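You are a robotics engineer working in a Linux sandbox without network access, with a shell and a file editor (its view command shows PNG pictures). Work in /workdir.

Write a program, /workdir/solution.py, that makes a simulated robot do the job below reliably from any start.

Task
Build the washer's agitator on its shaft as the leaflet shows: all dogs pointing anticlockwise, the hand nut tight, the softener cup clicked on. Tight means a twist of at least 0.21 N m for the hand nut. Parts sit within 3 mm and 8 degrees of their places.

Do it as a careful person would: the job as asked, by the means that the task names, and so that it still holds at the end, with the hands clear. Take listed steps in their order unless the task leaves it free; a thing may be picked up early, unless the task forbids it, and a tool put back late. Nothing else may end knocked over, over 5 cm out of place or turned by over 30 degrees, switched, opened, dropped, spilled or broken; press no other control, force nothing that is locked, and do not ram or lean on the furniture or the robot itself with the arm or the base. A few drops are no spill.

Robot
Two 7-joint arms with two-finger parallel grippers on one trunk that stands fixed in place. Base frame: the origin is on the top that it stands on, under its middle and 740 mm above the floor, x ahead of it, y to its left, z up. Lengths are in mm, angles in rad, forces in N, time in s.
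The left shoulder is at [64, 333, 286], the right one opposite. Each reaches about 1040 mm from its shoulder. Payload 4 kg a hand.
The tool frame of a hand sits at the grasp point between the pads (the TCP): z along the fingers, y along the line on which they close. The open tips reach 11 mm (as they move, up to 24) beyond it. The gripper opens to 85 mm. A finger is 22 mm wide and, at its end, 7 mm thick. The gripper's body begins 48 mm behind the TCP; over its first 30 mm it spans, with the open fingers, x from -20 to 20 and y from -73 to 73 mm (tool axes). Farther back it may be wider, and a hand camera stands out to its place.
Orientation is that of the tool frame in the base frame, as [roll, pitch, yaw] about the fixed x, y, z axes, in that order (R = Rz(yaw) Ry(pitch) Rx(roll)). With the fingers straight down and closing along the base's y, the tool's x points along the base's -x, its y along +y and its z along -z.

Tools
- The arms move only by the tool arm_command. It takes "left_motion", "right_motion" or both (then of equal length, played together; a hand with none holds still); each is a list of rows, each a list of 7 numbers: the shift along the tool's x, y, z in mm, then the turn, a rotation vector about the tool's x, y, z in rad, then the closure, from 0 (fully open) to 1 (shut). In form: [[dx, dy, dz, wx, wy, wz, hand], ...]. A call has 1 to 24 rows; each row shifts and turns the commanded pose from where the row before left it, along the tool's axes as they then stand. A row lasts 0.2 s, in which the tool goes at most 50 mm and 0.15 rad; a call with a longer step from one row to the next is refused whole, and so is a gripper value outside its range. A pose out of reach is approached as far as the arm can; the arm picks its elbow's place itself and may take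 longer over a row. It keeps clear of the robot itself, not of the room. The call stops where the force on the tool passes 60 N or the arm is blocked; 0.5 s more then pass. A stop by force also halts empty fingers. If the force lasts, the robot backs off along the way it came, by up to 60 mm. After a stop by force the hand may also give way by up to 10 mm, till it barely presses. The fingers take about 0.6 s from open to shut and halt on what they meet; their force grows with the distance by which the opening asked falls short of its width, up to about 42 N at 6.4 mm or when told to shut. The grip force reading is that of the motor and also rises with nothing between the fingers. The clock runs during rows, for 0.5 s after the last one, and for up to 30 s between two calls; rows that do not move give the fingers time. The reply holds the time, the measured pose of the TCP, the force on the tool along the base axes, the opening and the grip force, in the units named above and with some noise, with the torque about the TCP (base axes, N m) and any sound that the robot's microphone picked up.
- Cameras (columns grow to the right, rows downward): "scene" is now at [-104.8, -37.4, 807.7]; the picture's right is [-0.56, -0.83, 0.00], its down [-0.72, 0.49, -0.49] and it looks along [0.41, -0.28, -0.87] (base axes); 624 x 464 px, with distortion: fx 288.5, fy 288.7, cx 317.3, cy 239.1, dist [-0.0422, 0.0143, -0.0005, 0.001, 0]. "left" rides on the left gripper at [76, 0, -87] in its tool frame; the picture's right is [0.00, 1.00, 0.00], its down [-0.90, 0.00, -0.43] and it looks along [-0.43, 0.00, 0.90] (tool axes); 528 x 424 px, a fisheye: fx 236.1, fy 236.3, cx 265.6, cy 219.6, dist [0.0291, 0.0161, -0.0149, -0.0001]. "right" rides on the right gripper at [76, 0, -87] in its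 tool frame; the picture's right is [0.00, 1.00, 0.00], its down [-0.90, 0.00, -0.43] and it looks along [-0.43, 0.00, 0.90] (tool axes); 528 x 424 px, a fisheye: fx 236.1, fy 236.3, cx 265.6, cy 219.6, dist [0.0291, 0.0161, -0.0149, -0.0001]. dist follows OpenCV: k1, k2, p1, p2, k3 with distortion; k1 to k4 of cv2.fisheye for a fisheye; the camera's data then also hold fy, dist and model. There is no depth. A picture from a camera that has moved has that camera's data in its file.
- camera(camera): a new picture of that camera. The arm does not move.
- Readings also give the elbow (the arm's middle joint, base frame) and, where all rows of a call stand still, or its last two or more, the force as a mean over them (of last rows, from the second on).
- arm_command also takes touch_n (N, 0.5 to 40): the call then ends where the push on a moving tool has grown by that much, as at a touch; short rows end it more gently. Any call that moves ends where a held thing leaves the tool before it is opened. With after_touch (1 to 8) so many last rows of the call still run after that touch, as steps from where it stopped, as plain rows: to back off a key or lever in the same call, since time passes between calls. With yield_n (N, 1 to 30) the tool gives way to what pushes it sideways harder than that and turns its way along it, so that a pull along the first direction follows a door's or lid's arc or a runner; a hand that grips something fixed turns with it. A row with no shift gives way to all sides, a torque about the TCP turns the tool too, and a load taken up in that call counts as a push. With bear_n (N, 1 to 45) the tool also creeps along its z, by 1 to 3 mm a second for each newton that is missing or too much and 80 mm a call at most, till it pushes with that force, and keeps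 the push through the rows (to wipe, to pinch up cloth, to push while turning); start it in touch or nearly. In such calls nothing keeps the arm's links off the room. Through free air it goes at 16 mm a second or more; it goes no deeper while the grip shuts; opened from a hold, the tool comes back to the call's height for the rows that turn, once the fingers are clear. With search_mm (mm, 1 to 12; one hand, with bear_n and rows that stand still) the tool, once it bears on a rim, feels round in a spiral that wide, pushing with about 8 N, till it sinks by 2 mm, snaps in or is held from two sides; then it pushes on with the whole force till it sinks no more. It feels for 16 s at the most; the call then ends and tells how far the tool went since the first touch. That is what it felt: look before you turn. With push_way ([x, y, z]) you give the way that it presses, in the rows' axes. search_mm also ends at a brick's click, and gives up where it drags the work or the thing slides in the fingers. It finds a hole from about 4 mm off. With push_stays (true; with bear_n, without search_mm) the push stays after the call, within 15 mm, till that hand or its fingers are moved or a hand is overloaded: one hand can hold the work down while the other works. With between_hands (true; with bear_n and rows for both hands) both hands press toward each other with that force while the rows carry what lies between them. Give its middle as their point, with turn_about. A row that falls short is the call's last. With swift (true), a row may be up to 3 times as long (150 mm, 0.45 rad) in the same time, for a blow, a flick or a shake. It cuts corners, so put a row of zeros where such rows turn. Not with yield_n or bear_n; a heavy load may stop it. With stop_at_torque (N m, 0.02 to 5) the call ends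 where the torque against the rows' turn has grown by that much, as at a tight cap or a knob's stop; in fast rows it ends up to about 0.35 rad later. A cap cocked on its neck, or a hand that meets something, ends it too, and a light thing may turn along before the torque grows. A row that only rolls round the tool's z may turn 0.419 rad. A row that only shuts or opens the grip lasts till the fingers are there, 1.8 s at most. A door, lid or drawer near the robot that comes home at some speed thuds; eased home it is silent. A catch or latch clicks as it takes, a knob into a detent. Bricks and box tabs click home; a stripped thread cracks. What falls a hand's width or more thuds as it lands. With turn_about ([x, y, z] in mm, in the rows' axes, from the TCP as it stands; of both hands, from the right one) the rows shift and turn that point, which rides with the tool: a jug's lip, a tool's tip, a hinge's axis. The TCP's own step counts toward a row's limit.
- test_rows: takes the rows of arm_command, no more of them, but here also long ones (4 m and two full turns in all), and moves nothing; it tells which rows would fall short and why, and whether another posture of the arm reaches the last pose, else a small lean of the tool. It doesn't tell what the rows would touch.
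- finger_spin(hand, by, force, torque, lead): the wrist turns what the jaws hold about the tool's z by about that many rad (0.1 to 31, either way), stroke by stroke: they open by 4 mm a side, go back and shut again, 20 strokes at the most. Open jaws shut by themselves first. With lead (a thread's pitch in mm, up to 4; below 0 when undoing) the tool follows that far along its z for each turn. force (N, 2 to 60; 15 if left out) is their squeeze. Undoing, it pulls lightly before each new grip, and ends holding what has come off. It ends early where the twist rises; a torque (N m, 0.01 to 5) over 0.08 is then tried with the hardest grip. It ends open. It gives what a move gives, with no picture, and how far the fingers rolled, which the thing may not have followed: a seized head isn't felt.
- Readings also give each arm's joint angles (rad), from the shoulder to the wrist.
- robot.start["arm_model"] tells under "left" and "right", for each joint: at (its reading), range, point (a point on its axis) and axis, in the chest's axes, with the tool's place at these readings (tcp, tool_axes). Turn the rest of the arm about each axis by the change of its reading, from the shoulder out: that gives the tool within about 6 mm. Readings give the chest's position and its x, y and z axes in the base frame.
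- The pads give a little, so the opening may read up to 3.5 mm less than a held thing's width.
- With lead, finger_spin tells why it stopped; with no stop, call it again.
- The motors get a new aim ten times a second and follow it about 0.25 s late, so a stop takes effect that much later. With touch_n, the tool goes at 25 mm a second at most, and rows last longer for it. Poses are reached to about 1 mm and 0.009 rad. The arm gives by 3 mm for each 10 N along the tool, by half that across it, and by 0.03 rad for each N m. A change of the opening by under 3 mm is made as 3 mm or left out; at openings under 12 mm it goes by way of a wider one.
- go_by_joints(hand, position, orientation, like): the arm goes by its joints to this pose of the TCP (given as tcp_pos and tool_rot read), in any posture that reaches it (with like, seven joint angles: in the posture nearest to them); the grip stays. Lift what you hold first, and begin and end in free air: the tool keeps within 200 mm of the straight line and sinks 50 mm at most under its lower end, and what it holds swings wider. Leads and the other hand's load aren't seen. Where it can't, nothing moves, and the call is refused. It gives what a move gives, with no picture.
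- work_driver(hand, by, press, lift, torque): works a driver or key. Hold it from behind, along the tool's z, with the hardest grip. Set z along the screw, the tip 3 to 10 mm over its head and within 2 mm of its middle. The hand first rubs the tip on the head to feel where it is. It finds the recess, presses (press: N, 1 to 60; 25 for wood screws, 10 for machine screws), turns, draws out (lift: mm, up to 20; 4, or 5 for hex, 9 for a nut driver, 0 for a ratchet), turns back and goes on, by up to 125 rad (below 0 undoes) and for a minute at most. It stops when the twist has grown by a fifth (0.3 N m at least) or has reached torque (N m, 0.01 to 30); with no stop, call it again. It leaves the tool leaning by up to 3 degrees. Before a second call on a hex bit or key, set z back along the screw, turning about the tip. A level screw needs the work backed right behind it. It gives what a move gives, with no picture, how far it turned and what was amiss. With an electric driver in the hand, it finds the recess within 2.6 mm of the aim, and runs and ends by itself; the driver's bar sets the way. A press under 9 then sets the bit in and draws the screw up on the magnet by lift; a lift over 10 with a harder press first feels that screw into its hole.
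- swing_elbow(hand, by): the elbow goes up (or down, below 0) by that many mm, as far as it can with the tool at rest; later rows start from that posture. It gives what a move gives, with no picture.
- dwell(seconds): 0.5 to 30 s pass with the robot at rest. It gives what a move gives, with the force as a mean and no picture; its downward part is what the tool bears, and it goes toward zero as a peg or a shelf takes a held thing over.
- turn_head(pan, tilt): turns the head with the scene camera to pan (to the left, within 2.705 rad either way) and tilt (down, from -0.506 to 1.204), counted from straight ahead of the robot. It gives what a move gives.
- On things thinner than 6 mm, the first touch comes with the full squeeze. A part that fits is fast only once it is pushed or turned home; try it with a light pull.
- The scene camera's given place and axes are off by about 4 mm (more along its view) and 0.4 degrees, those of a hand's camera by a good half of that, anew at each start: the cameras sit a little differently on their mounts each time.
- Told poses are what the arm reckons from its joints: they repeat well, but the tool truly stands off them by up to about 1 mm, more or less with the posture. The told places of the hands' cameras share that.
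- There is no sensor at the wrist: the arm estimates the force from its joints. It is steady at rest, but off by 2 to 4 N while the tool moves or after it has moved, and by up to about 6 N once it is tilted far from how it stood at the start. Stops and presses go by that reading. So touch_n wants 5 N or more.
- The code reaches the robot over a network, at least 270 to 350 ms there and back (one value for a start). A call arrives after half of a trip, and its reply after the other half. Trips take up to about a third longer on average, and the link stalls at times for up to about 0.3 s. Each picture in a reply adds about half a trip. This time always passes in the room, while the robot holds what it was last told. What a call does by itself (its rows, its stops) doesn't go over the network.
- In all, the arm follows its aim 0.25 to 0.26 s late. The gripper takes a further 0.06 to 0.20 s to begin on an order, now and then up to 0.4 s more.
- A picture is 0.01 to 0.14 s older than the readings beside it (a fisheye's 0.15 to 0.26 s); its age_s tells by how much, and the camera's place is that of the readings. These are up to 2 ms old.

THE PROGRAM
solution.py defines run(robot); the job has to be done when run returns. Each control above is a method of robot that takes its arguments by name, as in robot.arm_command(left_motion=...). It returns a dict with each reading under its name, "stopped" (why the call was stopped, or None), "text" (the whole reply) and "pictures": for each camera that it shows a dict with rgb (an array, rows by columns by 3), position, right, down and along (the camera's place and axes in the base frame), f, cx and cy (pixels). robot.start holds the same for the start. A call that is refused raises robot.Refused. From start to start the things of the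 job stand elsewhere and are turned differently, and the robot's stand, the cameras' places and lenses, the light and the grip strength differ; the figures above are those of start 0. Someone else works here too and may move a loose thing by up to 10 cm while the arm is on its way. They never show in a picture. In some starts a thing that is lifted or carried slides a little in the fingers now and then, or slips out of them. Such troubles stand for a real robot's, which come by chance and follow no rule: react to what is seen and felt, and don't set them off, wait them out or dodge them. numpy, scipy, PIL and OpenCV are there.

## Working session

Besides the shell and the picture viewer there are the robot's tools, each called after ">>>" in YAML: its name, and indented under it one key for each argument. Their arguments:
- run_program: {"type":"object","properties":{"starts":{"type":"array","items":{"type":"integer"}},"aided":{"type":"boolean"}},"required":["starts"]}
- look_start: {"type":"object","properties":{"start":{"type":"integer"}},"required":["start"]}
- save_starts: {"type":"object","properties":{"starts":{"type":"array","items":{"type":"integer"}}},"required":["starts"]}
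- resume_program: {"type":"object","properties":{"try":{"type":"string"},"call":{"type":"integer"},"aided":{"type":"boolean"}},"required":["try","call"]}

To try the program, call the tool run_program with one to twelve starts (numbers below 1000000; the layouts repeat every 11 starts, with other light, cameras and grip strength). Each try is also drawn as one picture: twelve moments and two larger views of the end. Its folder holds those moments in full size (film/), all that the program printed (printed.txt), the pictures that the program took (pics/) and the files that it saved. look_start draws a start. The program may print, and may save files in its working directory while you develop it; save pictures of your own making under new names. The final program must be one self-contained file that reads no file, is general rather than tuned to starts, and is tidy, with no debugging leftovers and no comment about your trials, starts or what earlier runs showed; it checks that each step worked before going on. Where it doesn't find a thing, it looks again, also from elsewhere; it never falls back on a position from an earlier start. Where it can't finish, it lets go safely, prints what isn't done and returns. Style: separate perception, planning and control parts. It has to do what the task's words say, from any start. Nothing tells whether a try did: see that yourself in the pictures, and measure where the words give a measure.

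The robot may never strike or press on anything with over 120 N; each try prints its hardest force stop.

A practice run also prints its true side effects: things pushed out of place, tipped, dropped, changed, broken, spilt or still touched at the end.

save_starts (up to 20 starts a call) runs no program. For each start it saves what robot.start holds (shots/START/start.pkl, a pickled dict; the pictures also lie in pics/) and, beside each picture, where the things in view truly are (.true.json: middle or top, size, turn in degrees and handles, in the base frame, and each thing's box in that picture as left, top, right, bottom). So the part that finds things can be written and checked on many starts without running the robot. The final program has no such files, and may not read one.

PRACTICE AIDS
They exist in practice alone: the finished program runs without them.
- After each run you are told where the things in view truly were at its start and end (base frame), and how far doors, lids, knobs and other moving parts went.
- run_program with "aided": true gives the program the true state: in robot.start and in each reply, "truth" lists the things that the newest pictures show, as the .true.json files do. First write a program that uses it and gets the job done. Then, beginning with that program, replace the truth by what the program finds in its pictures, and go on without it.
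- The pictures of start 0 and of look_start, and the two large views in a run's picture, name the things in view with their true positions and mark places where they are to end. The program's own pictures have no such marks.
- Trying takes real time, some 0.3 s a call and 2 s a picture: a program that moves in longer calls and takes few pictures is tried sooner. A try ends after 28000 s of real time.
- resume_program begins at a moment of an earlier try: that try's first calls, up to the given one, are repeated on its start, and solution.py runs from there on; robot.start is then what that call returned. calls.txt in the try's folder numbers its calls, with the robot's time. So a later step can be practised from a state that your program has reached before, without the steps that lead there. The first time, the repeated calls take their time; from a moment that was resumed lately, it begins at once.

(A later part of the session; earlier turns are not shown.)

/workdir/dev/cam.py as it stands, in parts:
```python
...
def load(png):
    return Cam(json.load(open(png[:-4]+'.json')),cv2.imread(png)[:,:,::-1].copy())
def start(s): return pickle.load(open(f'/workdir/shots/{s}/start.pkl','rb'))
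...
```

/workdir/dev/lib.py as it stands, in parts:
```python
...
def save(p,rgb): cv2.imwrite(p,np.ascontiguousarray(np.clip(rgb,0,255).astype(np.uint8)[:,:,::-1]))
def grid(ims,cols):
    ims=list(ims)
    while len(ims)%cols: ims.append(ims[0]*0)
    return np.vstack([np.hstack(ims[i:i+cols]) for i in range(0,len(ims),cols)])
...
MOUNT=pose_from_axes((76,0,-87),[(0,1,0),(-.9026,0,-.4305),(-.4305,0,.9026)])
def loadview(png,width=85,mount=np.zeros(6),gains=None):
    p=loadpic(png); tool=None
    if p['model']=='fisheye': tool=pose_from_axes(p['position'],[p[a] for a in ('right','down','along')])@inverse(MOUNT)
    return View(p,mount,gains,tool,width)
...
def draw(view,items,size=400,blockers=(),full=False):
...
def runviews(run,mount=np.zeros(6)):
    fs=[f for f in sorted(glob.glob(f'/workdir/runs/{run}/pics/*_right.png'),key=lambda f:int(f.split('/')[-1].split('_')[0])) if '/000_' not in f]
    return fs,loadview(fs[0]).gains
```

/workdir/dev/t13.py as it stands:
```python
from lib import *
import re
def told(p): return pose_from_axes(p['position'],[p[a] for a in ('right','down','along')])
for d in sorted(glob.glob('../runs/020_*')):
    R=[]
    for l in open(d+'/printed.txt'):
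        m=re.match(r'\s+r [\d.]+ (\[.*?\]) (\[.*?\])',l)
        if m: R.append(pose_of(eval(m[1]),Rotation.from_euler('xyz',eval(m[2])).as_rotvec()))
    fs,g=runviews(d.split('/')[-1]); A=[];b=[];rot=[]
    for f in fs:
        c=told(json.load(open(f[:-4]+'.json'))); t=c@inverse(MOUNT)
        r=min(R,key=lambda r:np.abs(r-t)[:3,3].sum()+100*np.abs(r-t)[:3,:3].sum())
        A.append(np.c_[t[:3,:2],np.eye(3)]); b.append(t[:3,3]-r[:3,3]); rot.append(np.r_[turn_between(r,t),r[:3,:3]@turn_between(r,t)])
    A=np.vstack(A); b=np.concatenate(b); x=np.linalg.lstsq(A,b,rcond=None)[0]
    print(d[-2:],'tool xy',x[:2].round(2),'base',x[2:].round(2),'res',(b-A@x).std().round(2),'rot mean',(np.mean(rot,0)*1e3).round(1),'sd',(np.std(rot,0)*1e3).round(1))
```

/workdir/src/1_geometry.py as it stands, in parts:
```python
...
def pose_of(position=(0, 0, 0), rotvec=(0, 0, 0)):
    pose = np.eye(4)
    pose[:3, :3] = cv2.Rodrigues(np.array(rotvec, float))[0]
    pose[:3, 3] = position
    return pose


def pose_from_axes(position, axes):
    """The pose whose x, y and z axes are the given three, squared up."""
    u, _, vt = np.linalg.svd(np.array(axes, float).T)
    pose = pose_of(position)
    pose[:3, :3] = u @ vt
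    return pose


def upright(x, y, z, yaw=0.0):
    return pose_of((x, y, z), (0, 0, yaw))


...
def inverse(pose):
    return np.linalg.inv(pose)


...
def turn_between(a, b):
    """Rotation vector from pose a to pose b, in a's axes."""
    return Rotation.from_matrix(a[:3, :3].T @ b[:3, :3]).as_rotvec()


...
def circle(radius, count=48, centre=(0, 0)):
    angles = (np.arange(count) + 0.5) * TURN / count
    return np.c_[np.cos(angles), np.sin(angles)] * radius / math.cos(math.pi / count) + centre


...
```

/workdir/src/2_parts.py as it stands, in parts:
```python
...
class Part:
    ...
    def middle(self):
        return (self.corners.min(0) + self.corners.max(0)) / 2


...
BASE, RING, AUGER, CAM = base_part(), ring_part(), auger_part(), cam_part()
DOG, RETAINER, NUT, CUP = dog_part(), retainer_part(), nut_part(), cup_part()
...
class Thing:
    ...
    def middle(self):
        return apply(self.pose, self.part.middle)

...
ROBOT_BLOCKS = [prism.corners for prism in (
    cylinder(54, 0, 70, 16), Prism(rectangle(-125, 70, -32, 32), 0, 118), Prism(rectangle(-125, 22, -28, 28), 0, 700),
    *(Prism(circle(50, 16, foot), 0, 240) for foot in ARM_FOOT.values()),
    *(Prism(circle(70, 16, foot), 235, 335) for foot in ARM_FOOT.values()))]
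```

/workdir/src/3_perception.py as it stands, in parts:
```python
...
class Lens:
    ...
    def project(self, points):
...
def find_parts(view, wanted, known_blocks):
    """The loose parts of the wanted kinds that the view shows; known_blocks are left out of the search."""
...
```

```bash
cd /workdir/dev; python3 t13.py; cat ../runs/021_start11/pics/$(ls ../runs/021_start11/pics | grep right.json | sed -n 5p); echo; cat t11.py; nproc; grep -n -m3 -A12 'grip dog' ../runs/021_start11/trace.txt | cut -c1-200
```

```text
11 tool xy [-0.31  0.08] base [ 0.15 -0.97  0.52] res 0.23 rot mean [-0.2  1.7 -0.5 -0.4 -0.8  0.5] sd [1.  2.3 1.4 2.2 2.  1.4]
12 tool xy [-0.23  0.12] base [-0.98  0.4   0.56] res 0.25 rot mean [-0.7  0.6 -0.4 -1.2  0.4  0.4] sd [1.6 2.7 1.3 2.2 2.  1.3]
13 tool xy [-0.25 -0.14] base [ 0.75 -0.69  0.66] res 0.26 rot mean [ 0.4  1.9  0.4  0.8 -0.3 -0.4] sd [1.1 2.4 1.4 2.7 1.7 1.4]
14 tool xy [-0.26  0.04] base [ 0.78 -0.38  0.47] res 0.25 rot mean [ 0.1  2.  -1.2  0.9 -1.2  1.2] sd [0.8 3.  1.6 2.7 2.1 1.6]
16 tool xy [-0.39  0.11] base [ 1.   -0.59  0.41] res 0.26 rot mean [-0.   2.3 -0.2  0.3 -1.7  0.2] sd [1.2 2.5 1.3 2.5 1.9 1.3]
17 tool xy [-0.03 -0.01] base [-0.42 -0.5   0.09] res 0.32 rot mean [-0.7  2.7 -0.1 -0.  -2.7  0.1] sd [1.3 2.6 1.4 2.5 1.6 1.4]
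18 tool xy [-0.29 -0.  ] base [-0.59 -0.62  0.27] res 0.27 rot mean [-0.   1.5 -0.3  0.1 -0.3  0.3] sd [1.1 2.7 1.  2.7 1.7 1. ]
19 tool xy [-0.26 -0.16] base [-0.66  0.19  0.36] res 0.27 rot mean [-0.6  1.8  0.2 -0.6 -1.4 -0.2] sd [0.7 2.5 1.2 2.5 1.4 1.2]
20 tool xy [-0.16 -0.17] base [-0.58  0.37  0.41] res 0.23 rot mean [ 0.1  2.2  1.   0.9 -1.4 -1. ] sd [1.1 2.4 1.8 2.4 1.8 1.8]
21 tool xy [-0.34  0.06] base [-0.75 -0.14  0.43] res 0.28 rot mean [ 0.   2.  -1.2  0.3 -0.8  1.2] sd [0.9 2.6 1.8 2.7 1.9 1.8]
{"position": [202.5, -249.4, 347.5], "right": [-0.7085, -0.7057, -0.0012], "down": [-0.6367, 0.6385, 0.4324], "along": [-0.3043, 0.3071, -0.9017], "f": 236.1, "cx": 265.6, "cy": 219.6, "fy": 236.3, "dist": [0.0291, 0.0161, -0.0149, -0.0001], "model": "fisheye", "age_s": 0.194}
from lib import *
fs,g=runviews('021_start11'); M=np.array([.18,.77,4.72,-.0025,.0039,.0005])
ims=[]
W={BASE:43.7,RING:56.4,AUGER:4.7,CAM:23.7,DOG:12.7,RETAINER:23.7,NUT:29.6}
G=[(BASE,(-.84,.68,174.2),-144.6),(RING,(-.07,1.33,21.71),-44.8),(AUGER,(-1.21,-44.24,99.78),60),(CAM,(-.78,.93,37.9),37.5),(DOG,(-.29,-.03,35.3),91.3),(DOG,(-.21,1.1,34.8),89.4),(DOG,(-.13,1.08,34.2),89.4),(DOG,(-1.09,.87,34.1),-88.8)]
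for k,(part,p,y) in enumerate(G):
    grip=upright(*p,y*DEG)@pose_of(rotvec=(math.pi,0,0))
    for j in (1,2):
        v=loadview(fs[10+4*k+j],W[part],M,g); ims.append(draw(v,[(part.shape,v.tool@grip)],380)); print(fs[10+4*k+j][-13:],v.tool[:3,3].round(),round(Trace(v,part.shape,v.tool@grip).support(),2))
save('../tmp/a.png',grid(ims,4))
2
138:grip dog [-2.90e-01 -3.00e-02  3.53e+01] 91.3 0.62 moved [ 0.24 -0.09]
139-    r 305.2 [69.5, 109.3, 55.6] [-3.141, 0.003, 1.825] F [-1.7, 0.7, -0.8] w 12.9 
140-    r 308.6 [69.0, 109.7, 300.3] [3.14, 0.0, 1.824] F [0.2, 0.7, -0.3] w 12.9 
141-    r 312.7 [291.2, -249.5, 299.9] [-3.14, 0.0, 0.04] F [-1.0, 2.0, 0.0] w 12.9 joints
142-    r 315.1 [201.0, -280.6, 300.0] [-3.14, 0.0, 0.042] F [-0.8, 1.9, -0.8] w 12.9 
143-recheck [-2.92  0.84  2.85] [-0.7 -6.7  0.2] 0.8
144-    r 318.5 [199.9, -280.3, 241.3] [-3.126, -0.113, 0.04] F [-0.6, -0.1, 0.5] w 12.9 
145-    r 319.5 [199.3, -281.0, 241.6] [-3.126, -0.113, 0.04] F [0.4, 1.0, 0.0] w 12.9 
146-    r 321.4 [199.8, -281.7, 233.0] [-3.133, -0.115, 0.042] F [0.7, 0.1, 3.8] w 12.9 {'touch_n': 12} stopped in row 5 (right hand): the force on the tool changed by as much as was asked; the 
147-lowered dog [ 0.6 -1.  11.7] 194.7
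148-    r 322.4 [198.8, -281.5, 235.5] [-3.13, -0.113, 0.042] F [-0.2, 1.6, -1.0] w 12.9 
149-    r 323.4 [200.7, -280.6, 235.5] [-3.13, -0.113, 0.04] F [-1.7, 1.7, 0.6] w 12.9 
150-    r 324.6 [199.6, -280.9, 235.8] [-3.131, -0.113, 0.042] F [0.1, 1.1, -1.2] w 12.9 
--
248:grip dog [-0.21  1.1  34.8 ] 89.4 0.69 moved [-0.21 -0.55]
249-    r 431.7 [408.3, -110.3, 54.8] [-3.14, 0.0, -0.019] F [-0.6, 0.5, -0.3] w 12.9 
250-    r 435.1 [408.6, -110.5, 300.2] [-3.142, 0.0, -0.019] F [-1.8, 0.6, 0.1] w 12.9 
251-    r 441.0 [281.2, -224.8, 299.3] [3.142, -0.002, 1.572] F [0.7, 1.6, -1.8] w 12.9 joints
252-    r 442.4 [230.2, -249.0, 298.8] [3.142, -0.002, 1.571] F [-2.2, 0.9, -0.1] w 12.9 
253-recheck [ 2.03 -0.64 -2.93] [ 0.6  5.6 -0.7] 0.68
254-    r 446.2 [230.4, -248.5, 234.6] [3.128, 0.1, 1.559] F [-1.8, 1.6, 0.5] w 12.9 
255-    r 447.2 [230.4, -248.4, 234.8] [3.129, 0.099, 1.558] F [-1.8, 1.5, 0.5] w 12.9 
256-    r 449.5 [231.3, -247.4, 218.0] [3.129, 0.098, 1.56] F [-0.3, 0.4, 1.9] w 12.9 {'touch_n': 12} stopped in row 6 (right hand): the force on the tool changed by as much as was asked; the 
257-lowered dog [1.  0.8 3.1] 186.1
258-    r 450.9 [230.7, -247.9, 218.0] [3.128, 0.099, 1.56] F [2.1, 1.2, 1.0] w 17.6 
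259-    r 452.5 [229.8, -247.8, 275.1] [3.129, 0.098, 1.559] F [-1.2, 1.4, 0.2] w 17.9 
260-confirm dog [-0.2 -1.   0.4] 0.4 0.97
--
273:grip dog [-0.13  1.08 34.2 ] 89.4 0.65 moved [-0.36 -0.85]
274-    r 480.4 [378.1, -220.2, 54.9] [3.14, -0.002, -0.278] F [-0.4, 1.2, -1.6] w 12.9 
275-    r 483.1 [378.3, -220.1, 299.8] [3.14, 0.0, -0.278] F [-2.0, 2.0, 0.1] w 12.9 
276-    r 488.6 [258.3, -186.8, 298.5] [3.142, 0.0, -1.566] F [-0.8, 1.9, 0.0] w 12.9 joints
277-    r 491.0 [170.0, -250.6, 299.5] [3.142, 0.001, -1.566] F [-0.8, 2.4, -1.5] w 12.9 
278-recheck [-1.74 -0.84  2.72] [ 0.7 -1.6 -0.6] 0.62
279-    r 494.4 [169.7, -250.7, 240.1] [3.126, -0.026, -1.574] F [-1.1, 0.2, 0.1] w 12.9 
280-    r 495.5 [169.2, -251.5, 240.6] [3.126, -0.025, -1.574] F [-1.0, 2.2, 0.1] w 12.9 
281-    r 496.5 [169.9, -251.8, 239.9] [3.126, -0.025, -1.574] F [-1.8, 2.1, 0.1] w 12.9 
282-    r 497.5 [169.9, -251.7, 240.0] [3.126, -0.025, -1.574] F [-1.7, 2.0, 0.0] w 12.9 
283-    r 498.5 [169.9, -250.5, 240.0] [3.126, -0.024, -1.573] F [-1.6, 1.4, -0.6] w 12.9 
284-    r 499.6 [169.8, -250.7, 239.9] [3.125, -0.025, -1.574] F [-1.9, 1.6, -0.5] w 12.9 
285-    r 500.6 [169.1, -251.5, 239.7] [3.125, -0.025, -1.574] F [-1.5, 2.0, -0.3] w 12.9 
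```

```bash
cd /workdir; head -20 runs/021_start11/calls.txt | cut -c1-250; python3 - <<'E'
import sys; sys.path.insert(0,'dev')
from lib import *
import os
for s in sorted(os.listdir('shots'),key=int):
    st=pickle.load(open(f'shots/{s}/start.pkl','rb'))
    for side in ('left','right'):
        p=st['pictures'][side]; told=pose_from_axes(p['position'],[p[a] for a in ('right','down','along')])
        r=pose_of(st[side+'_tcp_pos'],Rotation.from_euler('xyz',st[side+'_tool_rot']).as_rotvec())
        t=told@inverse(MOUNT)
        print(s,side,(t-r)[:3,3].round(2),(turn_between(r,t)*1e3).round(1), p['position'],p['along'])
E
```

```text
1 7.5 s go_by_joints
2 8.8 s arm_command
3 17.9 s go_by_joints
4 19.2 s dwell
5 19.5 s camera
6 22.8 s go_by_joints
7 24.1 s dwell
8 24.4 s camera
9 31.0 s go_by_joints
10 32.3 s dwell
11 32.6 s camera
12 37.4 s go_by_joints
13 40.3 s arm_command
14 41.6 s dwell
15 41.9 s camera
16 43.3 s arm_command
17 44.6 s dwell
18 44.9 s camera
19 47.9 s arm_command
20 49.3 s dwell
0 left [-0.77  0.49  0.34] [-1.4  0.8  0.5] [297.4 -41.2 538.9] [ 4.298e-01  9.000e-04 -9.029e-01]
0 right [1.46 0.16 0.56] [-0.1  0.5  0.4] [ 322.7 -475.7  463.2] [ 4.301e-01 -8.000e-04 -9.029e-01]
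1 left [-0.51 -0.21  0.01] [0.5 1.2 0.7] [382.7 -24.7 497.9] [ 4.294e-01 -1.000e-04 -9.031e-01]
1 right [1.   0.56 0.21] [ 0.6  1.1 -1. ] [ 252.4 -322.   492.4] [ 0.4295 -0.     -0.9031]
2 left [-0.05 -0.34  0.44] [ 0.6 -0.6 -1.6] [381.7 -44.1 489. ] [ 4.310e-01  9.000e-04 -9.023e-01]
2 right [0.56 1.14 0.37] [-1.   0.4 -2.3] [ 265.7 -484.8  489.3] [ 0.4301  0.0015 -0.9028]
3 left [0.52 0.48 0.24] [-1.   2.1  1.6] [384.4  -3.  463.1] [ 4.286e-01 -5.000e-04 -9.035e-01]
3 right [-0.15 -0.96  0.1 ] [0.8 2.  1. ] [ 219.5 -456.5  530.7] [ 0.4269  0.0036 -0.9043]
4 left [ 0.97 -0.54  0.36] [ 0.9 -0.8  0.3] [301.4  -5.2 553.7] [ 0.4312  0.0012 -0.9023]
4 right [-0.42  0.72  0.57] [ 0.6 -0.9  1.2] [ 240.1 -332.6  535.9] [ 4.313e-01 -5.000e-04 -9.022e-01]
5 left [ 0.71 -0.42  0.21] [-0.4 -0.1  0.8] [383.9 -26.7 463.1] [ 4.306e-01  3.000e-04 -9.025e-01]
5 right [-0.76  0.46  0.33] [-1.4 -0.4  1.1] [ 291.7 -506.9  507.9] [ 4.309e-01 -5.000e-04 -9.024e-01]
6 left [0.74 0.29 0.06] [-0.9  1.9 -0.4] [383.  -41.7 494.7] [ 4.288e-01  6.000e-04 -9.034e-01]
6 right [-0.99 -0.64  0.23] [ 1.   2.2 -0.2] [ 184.6 -378.9  584.9] [ 0.4285 -0.001  -0.9035]
7 left [0.27 0.8  0.18] [0.7 0.3 0. ] [383.7 -16.8 463.2] [ 4.302e-01 -1.000e-04 -9.027e-01]
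7 right [ 0.57 -0.92  0.42] [-0.1  0.8 -0.5] [ 280.5 -411.3  536. ] [ 4.271e-01 -2.000e-04 -9.042e-01]
8 left [0.1  0.78 0.3 ] [ 0.9 -0.   1. ] [383.1 -16.  490.6] [ 0.4305 -0.0013 -0.9026]
8 right [ 0.94 -0.87  0.73] [-0.6 -0.4 -0.5] [ 215.3 -357.1  562.7] [ 4.309e-01 -3.000e-04 -9.024e-01]
9 left [0.51 0.79 0.11] [ 0.  -0.1  0.4] [384.1  -2.8 463.2] [ 4.306e-01 -8.000e-04 -9.025e-01]
9 right [-0.05 -1.32  0.75] [ 1.5  0.6 -0.2] [ 269.8 -420.3  543.6] [ 4.299e-01 -1.000e-04 -9.028e-01]
10 left [-0.13  0.07  0.38] [ 1.2  0.3 -0.8] [378.5 -67.8 463.4] [ 4.302e-01 -4.000e-04 -9.027e-01]
10 right [1.   0.42 0.11] [-0.2 -0.8  0.1] [ 254.  -431.6  525.1] [ 4.294e-01  5.000e-04 -9.031e-01]
11 left [0.33 0.82 0.44] [ 0.7  0.8 -0.3] [382.3 -43.  496.4] [ 4.298e-01  5.000e-04 -9.029e-01]
11 right [ 0.39 -0.79  0.19] [ 1.1  0.1 -0.5] [ 177.7 -278.6  570.4] [ 4.304e-01 -7.000e-04 -9.027e-01]
12 left [ 0.8  -0.57  0.12] [2.  1.1 0.4] [384.   -9.7 463.6] [ 0.4295 -0.0021 -0.9031]
12 right [-0.41  0.25  0.06] [ 1.3  2.9 -0.6] [ 270.3 -417.7  544.5] [ 4.252e-01  1.000e-04 -9.051e-01]
13 left [-0.14  0.64  0.37] [0.5 0.4 0. ] [379.7 -59.8 463.2] [ 4.301e-01  2.000e-04 -9.028e-01]
13 right [ 0.69 -0.43  0.41] [-1.1  1.2  0.5] [ 219.3 -457.3  533.1] [ 4.294e-01  7.000e-04 -9.031e-01]
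14 left [-0.13  0.61  0.38] [-1.6  0.3 -1.1] [377.5 -75.2 463. ] [ 0.4302  0.0016 -0.9027]
14 right [ 1.19 -0.1   0.37] [-0.4 -1.  -0.7] [ 319.2 -507.2  499.9] [ 4.314e-01  6.000e-04 -9.022e-01]
15 left [ 0.64 -0.85  0.36] [ 0.3 -0.1 -0.4] [380.9 -63.1 463.7] [ 0.4288 -0.0036 -0.9034]
15 right [-0.54  0.97  0.55] [ 1.1 -0.7  1.7] [ 270.  -417.6  541.7] [ 4.311e-01 -9.000e-04 -9.023e-01]
16 left [-0.2   0.59  0.29] [-0.6 -1.1  0.9] [383.5 -11.5 463.3] [ 0.4315 -0.0011 -0.9021]
16 right [ 1.5  -0.74  0.59] [ 0.8 -1.1  0.6] [ 320.9 -487.1  488.3] [ 4.315e-01 -4.000e-04 -9.021e-01]
17 left [ 1.02 -0.05  0.31] [-0.6 -1.4  1.3] [382.6 -42.2 463.1] [ 4.318e-01 -3.000e-04 -9.020e-01]
17 right [-0.75 -0.53  0.33] [ 1.2 -1.7  1.5] [ 296.2 -467.1  537.4] [ 0.432  -0.0011 -0.9018]
18 left [0.66 0.47 0.27] [ 0.6  0.4 -0.3] [294.2 -71.3 463.5] [ 4.301e-01 -6.000e-04 -9.028e-01]
18 right [-0.32 -0.66  0.29] [ 0.7  1.4 -0.4] [ 243.6 -439.5  513.3] [ 4.292e-01  7.000e-04 -9.032e-01]
19 left [ 1.14 -0.46  0.23] [ 0.3  0.3 -0.6] [379.1 -70.  463.3] [ 4.320e-01 -6.000e-04 -9.019e-01]
19 right [-0.6   0.36  0.66] [ 0.8 -0.4 -0.1] [ 238.2 -442.9  559.4] [ 0.4336 -0.0013 -0.9011]
20 left [ 0.67 -0.66  0.36] [-0.6  0.2  0.4] [384.3 -17.4 463.3] [ 4.312e-01 -3.000e-04 -9.023e-01]
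20 right [-0.36  0.17  0.43] [-1.2  0.3  0.9] [ 238.9 -443.   538.8] [ 4.320e-01  2.000e-04 -9.019e-01]
21 left [ 0.86 -0.04  0.15] [ 1.1 -0.7  0.5] [298.1 -47.  539.1] [ 4.311e-01 -4.000e-04 -9.023e-01]
21 right [-0.34 -0.18  0.27] [ 0.7  0.4 -2.6] [ 237.4 -443.6  552. ] [ 4.301e-01  5.000e-04 -9.028e-01]
26 left [ 0.47 -0.24  0.18] [-0.8  0.3 -1. ] [384.2  -4.5 463. ] [ 4.302e-01  4.000e-04 -9.027e-01]
26 right [0.38 0.75 0.26] [-0.3 -0.1 -0.4] [ 181.4 -274.6  573. ] [ 4.324e-01 -1.000e-04 -9.017e-01]
```

```bash
cd /workdir; n=$(grep -n -m1 'lowered hand nut' runs/021_start11/trace.txt | cut -d: -f1); sed -n "$((n-25)),$((n+14))p" runs/021_start11/trace.txt | cut -c1-260; grep -h -i -B1 -A3 'rolled' runs/01[678]_start0/printed.txt | cut -c1-260 | head -80
```

```text
    r 608.3 [201.3, -249.4, 245.8] [-3.135, -0.007, 0.522] F [-1.2, 1.7, 2.5] w 23.8 {'touch_n': 12} stopped in row 7 (right hand): the force on the tool changed by as much as was asked; the 
lowered retainer [ 0.2  0.2 13.8] 215.3
    r 609.9 [201.3, -249.4, 245.8] [-3.135, -0.007, 0.522] F [-1.0, 1.8, 2.0] w 33.5 
    r 611.5 [201.2, -249.0, 291.3] [-3.135, -0.007, 0.522] F [-0.8, 1.2, -0.6] w 33.5 
confirm retainer [ 0.5  0.3 15.1] 0.0 0.93
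    r 614.3 [201.3, -249.0, 295.4] [-3.135, -0.007, 0.522] F [-1.4, 1.9, -1.0] w 33.5 
    r 615.7 [273.2, -208.2, 295.0] [-3.135, -0.006, 0.522] F [-2.9, 1.6, -0.7] w 33.5 
map [('hand nut', [400.0, -277.0], 1.0), ('softener cup', [416.0, 97.0], 0.91)]
approach hand nut right [ 400.4 -276.8   27.7] 15 0.1 True
    r 617.8 [400.8, -277.4, 293.0] [-3.142, 0.002, 0.264] F [-1.0, 1.1, 0.8] w 33.5 joints
    r 619.4 [400.4, -276.9, 293.2] [3.138, 0.0, 0.265] F [-1.0, 1.5, 1.6] w 46.4 
    r 621.1 [400.9, -277.0, 128.4] [3.14, 0.002, 0.265] F [-1.4, 0.5, 0.4] w 46.4 
    r 624.5 [400.6, -276.9, 128.7] [3.138, 0.0, 0.265] F [-0.4, 0.1, 0.0] w 46.4 
    r 625.5 [400.6, -276.9, 128.7] [3.138, 0.0, 0.265] F [-0.5, 0.0, -0.1] w 46.4 
    r 629.3 [400.1, -276.5, 53.1] [3.14, 0.0, 0.265] F [-1.5, 1.2, 1.9] w 46.4 {'touch_n': 8.0}
    r 631.6 [400.5, -276.4, 27.9] [3.14, 0.0, 0.265] F [-1.5, 1.3, 2.4] w 46.4 {'touch_n': 8.0}
    r 633.2 [400.5, -276.4, 28.1] [3.14, 0.0, 0.265] F [-1.5, 1.2, 2.7] w 29.6 
grip hand nut [-0.95  0.83 28.1 ] 15.2 0.98 moved [-0.42 -0.65]
    r 637.0 [400.3, -277.3, 47.2] [3.14, 0.0, 0.265] F [1.0, -1.0, 0.2] w 29.6 
    r 639.6 [399.7, -276.6, 294.2] [3.14, -0.001, 0.265] F [-1.1, 0.7, -1.1] w 29.6 
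    r 641.5 [273.0, -208.7, 292.8] [3.142, -0.002, 0.527] F [-2.0, -0.7, -0.3] w 29.6 joints
    r 643.0 [200.2, -250.2, 292.3] [3.142, -0.002, 0.525] F [0.8, 1.5, -0.5] w 29.6 
recheck [-0.19  0.17  0.39] [-0.1  0.2 -0. ] 1.0
    r 646.1 [200.4, -250.0, 262.6] [3.142, 0.0, 0.525] F [-2.2, 0.1, 0.3] w 29.6 
    r 647.9 [199.4, -250.1, 253.1] [-3.14, 0.002, 0.525] F [-0.1, 0.0, 1.6] w 29.6 {'touch_n': 12} stopped in row 5 (right hand): the force on the tool changed by as much as was asked; the 
lowered hand nut [-0.9 -0.2  7.5] 225.0
    r 649.4 [199.4, -250.1, 253.0] [-3.14, 0.003, 0.525] F [-4.0, -0.6, 4.8] w 29.6 {'bear_n': 5}
    r 700.7 [199.9, -249.8, 250.5] [-3.135, -0.003, 2.239] F [-1.1, 1.1, -1.7] w 44.9 spin fingers rolled: 13.998 strokes: 5
    r 702.9 [199.2, -249.8, 250.7] [3.14, 0.001, 1.492] F [-1.3, 0.5, 0.0] w 44.9 
    r 705.6 [200.0, -249.8, 251.0] [3.14, 0.0, 1.492] F [-2.0, 1.1, -0.3] w 29.6 spin fingers rolled: 0.0 strokes: 0 stopped: the wrist has no room to roll
    r 707.3 [200.0, -249.8, 250.9] [3.14, 0.001, 1.492] F [-2.1, 1.1, -0.4] w 29.6 
    r 709.9 [200.0, -249.8, 251.0] [3.14, 0.001, 1.492] F [-2.0, 1.1, -0.1] w 29.6 spin fingers rolled: 0.0 strokes: 0 stopped: the wrist has no room to roll
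    r 711.5 [200.0, -249.7, 250.9] [3.14, 0.001, 1.492] F [-2.1, 1.2, -0.5] w 29.6 
    r 714.1 [200.0, -249.7, 251.0] [3.14, 0.001, 1.49] F [-2.0, 1.1, -0.1] w 29.6 spin fingers rolled: 0.0 strokes: 0 stopped: the wrist has no room to roll
    r 715.8 [200.0, -249.7, 250.9] [3.14, 0.001, 1.49] F [-2.1, 1.1, -0.5] w 29.6 
    r 718.4 [200.0, -249.7, 250.9] [3.14, 0.001, 1.49] F [-2.1, 1.1, 0.0] w 29.6 spin fingers rolled: 0.0 strokes: 0 stopped: the wrist has no room to roll
    r 720.0 [200.0, -249.7, 250.8] [3.14, 0.001, 1.49] F [-2.1, 1.1, -0.5] w 29.6 
    r 722.7 [200.0, -249.6, 250.9] [3.14, 0.001, 1.49] F [-2.0, 1.1, -0.2] w 29.6 spin fingers rolled: 0.0 strokes: 0 stopped: the wrist has no room to roll
    r 724.4 [200.0, -249.6, 250.8] [3.14, 0.0, 1.49] F [-2.1, 1.1, -0.5] w 29.6 
    r 727.0 [200.0, -249.6, 250.9] [3.14, 0.0, 1.489] F [-2.0, 1.1, -0.1] w 29.6 spin fingers rolled: 0.0 strokes: 0 stopped: the wrist has no room to roll
bear right aim [ 202.  -249.3  253.4] at [202.0, -249.3, 253.4] [-3.14, 0.0, 0.522] F [1.8, 2.9, 5.9] w 29.6 41.6 t 552.0
spin right aim [ 202.  -249.3  253.4] at [200.5, -250.5, 252.6] [3.142, 0.004, -2.046] F [0.9, -0.5, 1.2] w 44.7 0.1 t 600.8 fingers rolled: 12.008 strokes: 5
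[-0.05, 0.05, -0.05] None ['stopped', 'text', 't', 'chest position', 'chest axes', 'head pan, tilt', 'fingers rolled', 'strokes', 'pictures']
spin right aim [ 202.  -249.3  253.4] at [200.8, -250.4, 251.5] [3.128, 0.014, -1.494] F [1.1, -1.0, -0.6] w 44.7 0.1 t 662.7 fingers rolled: 12.008 strokes: 6
[0.19, 0.11, 0.05] None ['stopped', 'text', 't', 'chest position', 'chest axes', 'head pan, tilt', 'fingers rolled', 'strokes', 'pictures']
spin right aim [ 202.  -249.3  253.4] at [200.4, -251.4, 250.9] [-3.136, -0.014, 2.218] F [1.4, 0.0, 0.5] w 44.7 0.1 t 716.7 fingers rolled: 12.008 strokes: 5
[0.06, 0.16, 0.14] None ['stopped', 'text', 't', 'chest position', 'chest axes', 'head pan, tilt', 'fingers rolled', 'strokes', 'pictures']
spin right aim [ 202.  -249.3  253.4] at [200.6, -250.9, 250.5] [3.126, 0.0, -2.239] F [1.0, 0.4, 1.2] w 44.7 0.0 t 746.8 fingers rolled: 2.234 strokes: 3 stopped: the twist at the wrist rose to the torque asked for
[-0.17, 0.23, -0.01] the twist at the wrist rose to the torque asked for ['stopped', 'text', 't', 'chest position', 'chest axes', 'head pan, tilt', 'fingers rolled', 'strokes', 'pictures']
spin right aim [ 202.  -249.3  253.4] at [200.6, -250.7, 250.4] [3.131, 0.0, -2.33] F [1.4, -0.6, -1.5] w 44.7 0.1 t 762.4 fingers rolled: 0.017 strokes: 2 stopped: the twist at the wrist rose to the torque asked for
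[-0.14, 0.11, 0.11] the twist at the wrist rose to the torque asked for ['stopped', 'text', 't', 'chest position', 'chest axes', 'head pan, tilt', 'fingers rolled', 'strokes', 'pictures']
--
spin 0.4 right aim [ 200.6 -250.6  250.4] at [200.8, -250.4, 250.1] [3.136, 0.0, -2.388] F [0.3, -0.1, 1.1] w 44.7 0.0 t 777.4 fingers rolled: 0.017 strokes: 2 stopped: the twist at the wrist rose to the torque asked for
spin 0.5 right aim [ 200.6 -250.6  250.4] at [200.7, -250.5, 250.0] [3.138, 0.0, -2.478] F [1.4, -0.9, 2.1] w 44.7 0.0 t 789.2 fingers rolled: 0.017 strokes: 2 stopped: the twist at the wrist rose to the torque asked for
spin 0.6 right aim [ 200.6 -250.6  250.4] at [201.0, -250.5, 249.6] [3.138, 0.0, -2.579] F [0.5, 1.3, -0.2] w 44.7 0.1 t 801.0 fingers rolled: 0.017 strokes: 2 stopped: the twist at the wrist rose to the torque asked for
spin 0.8 right aim [ 200.6 -250.6  250.4] at [201.2, -250.4, 249.2] [3.14, 0.002, -2.723] F [1.1, 0.3, 0.7] w 44.7 0.1 t 813.1 fingers rolled: 0.017 strokes: 2 stopped: the twist at the wrist rose to the torque asked for
spin 1.0 right aim [ 200.6 -250.6  250.4] at [200.5, -251.8, 249.3] [-3.14, -0.001, 2.063] F [0.6, -0.3, 0.8] w 44.5 0.0 t 821.3 fingers rolled: 1.501 strokes: 2
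spin 1.3 right aim [ 200.6 -250.6  250.4] at [199.6, -250.5, 249.9] [3.138, -0.007, 2.646] F [1.8, -1.5, -0.1] w 45.2 0.0 t 843.5 fingers rolled: 1.501 strokes: 2
```

```bash
cd /workdir/dev; cat > t14.py <<'E'
from lib import *
fs,g=runviews('021_start11'); M=np.array([.18,.77,4.72,-.0025,.0039,.0005])
print(len(fs))
ims=[];seen=[]
shaft=upright(199.9,-251.1,0)
for f in fs[50:110]:
    v=loadview(f,46,M,g)
    for t in find_parts(v,[NUT,RING],ROBOT_BLOCKS):
        key=(t.part.name,round(t.middle[0]/30),round(t.middle[1]/30))
        if key in seen or len(ims)>=16: continue
        seen.append(key); print(f[-14:],t.part.name,t.middle.round(),round(t.merit,2))
        im=draw(v,[(t.part.shape,t.pose)],380,full=True); p=v.lens.project(t.middle); cv2.circle(im,(int(p[0]*380/528),int((p[1]+52)*380/528)),14,(255,255,0),1); ims.append(im)
save('../tmp/a.png',grid(ims,4))
st=pickle.load(open('../shots/0/start.pkl','rb')); print(st['arm_model']['right']['range'])
E
python3 t14.py
```

```text
219
9912_right.png hand nut [-239. -329.    8.] 0.62
9912_right.png thrust ring [351. 453.   4.] 0.61
9915_right.png hand nut [399. 431.   8.] 0.63
9927_right.png hand nut [ 229. -245.    8.] 0.58
9941_right.png hand nut [ 142. -533.    8.] 0.55
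0039_right.png hand nut [  -5. -355.    8.] 0.59
0047_right.png hand nut [358.  81.   8.] 0.58
0132_right.png hand nut [ 219. -264.    8.] 0.61
[[-3.05433, 3.05433], [-2.19911, 2.19911], [-3.05433, 3.05433], [0.03491, 2.53073], [-3.05433, 3.05433], [-2.04204, 2.04204], [-3.05433, 3.05433]]
```

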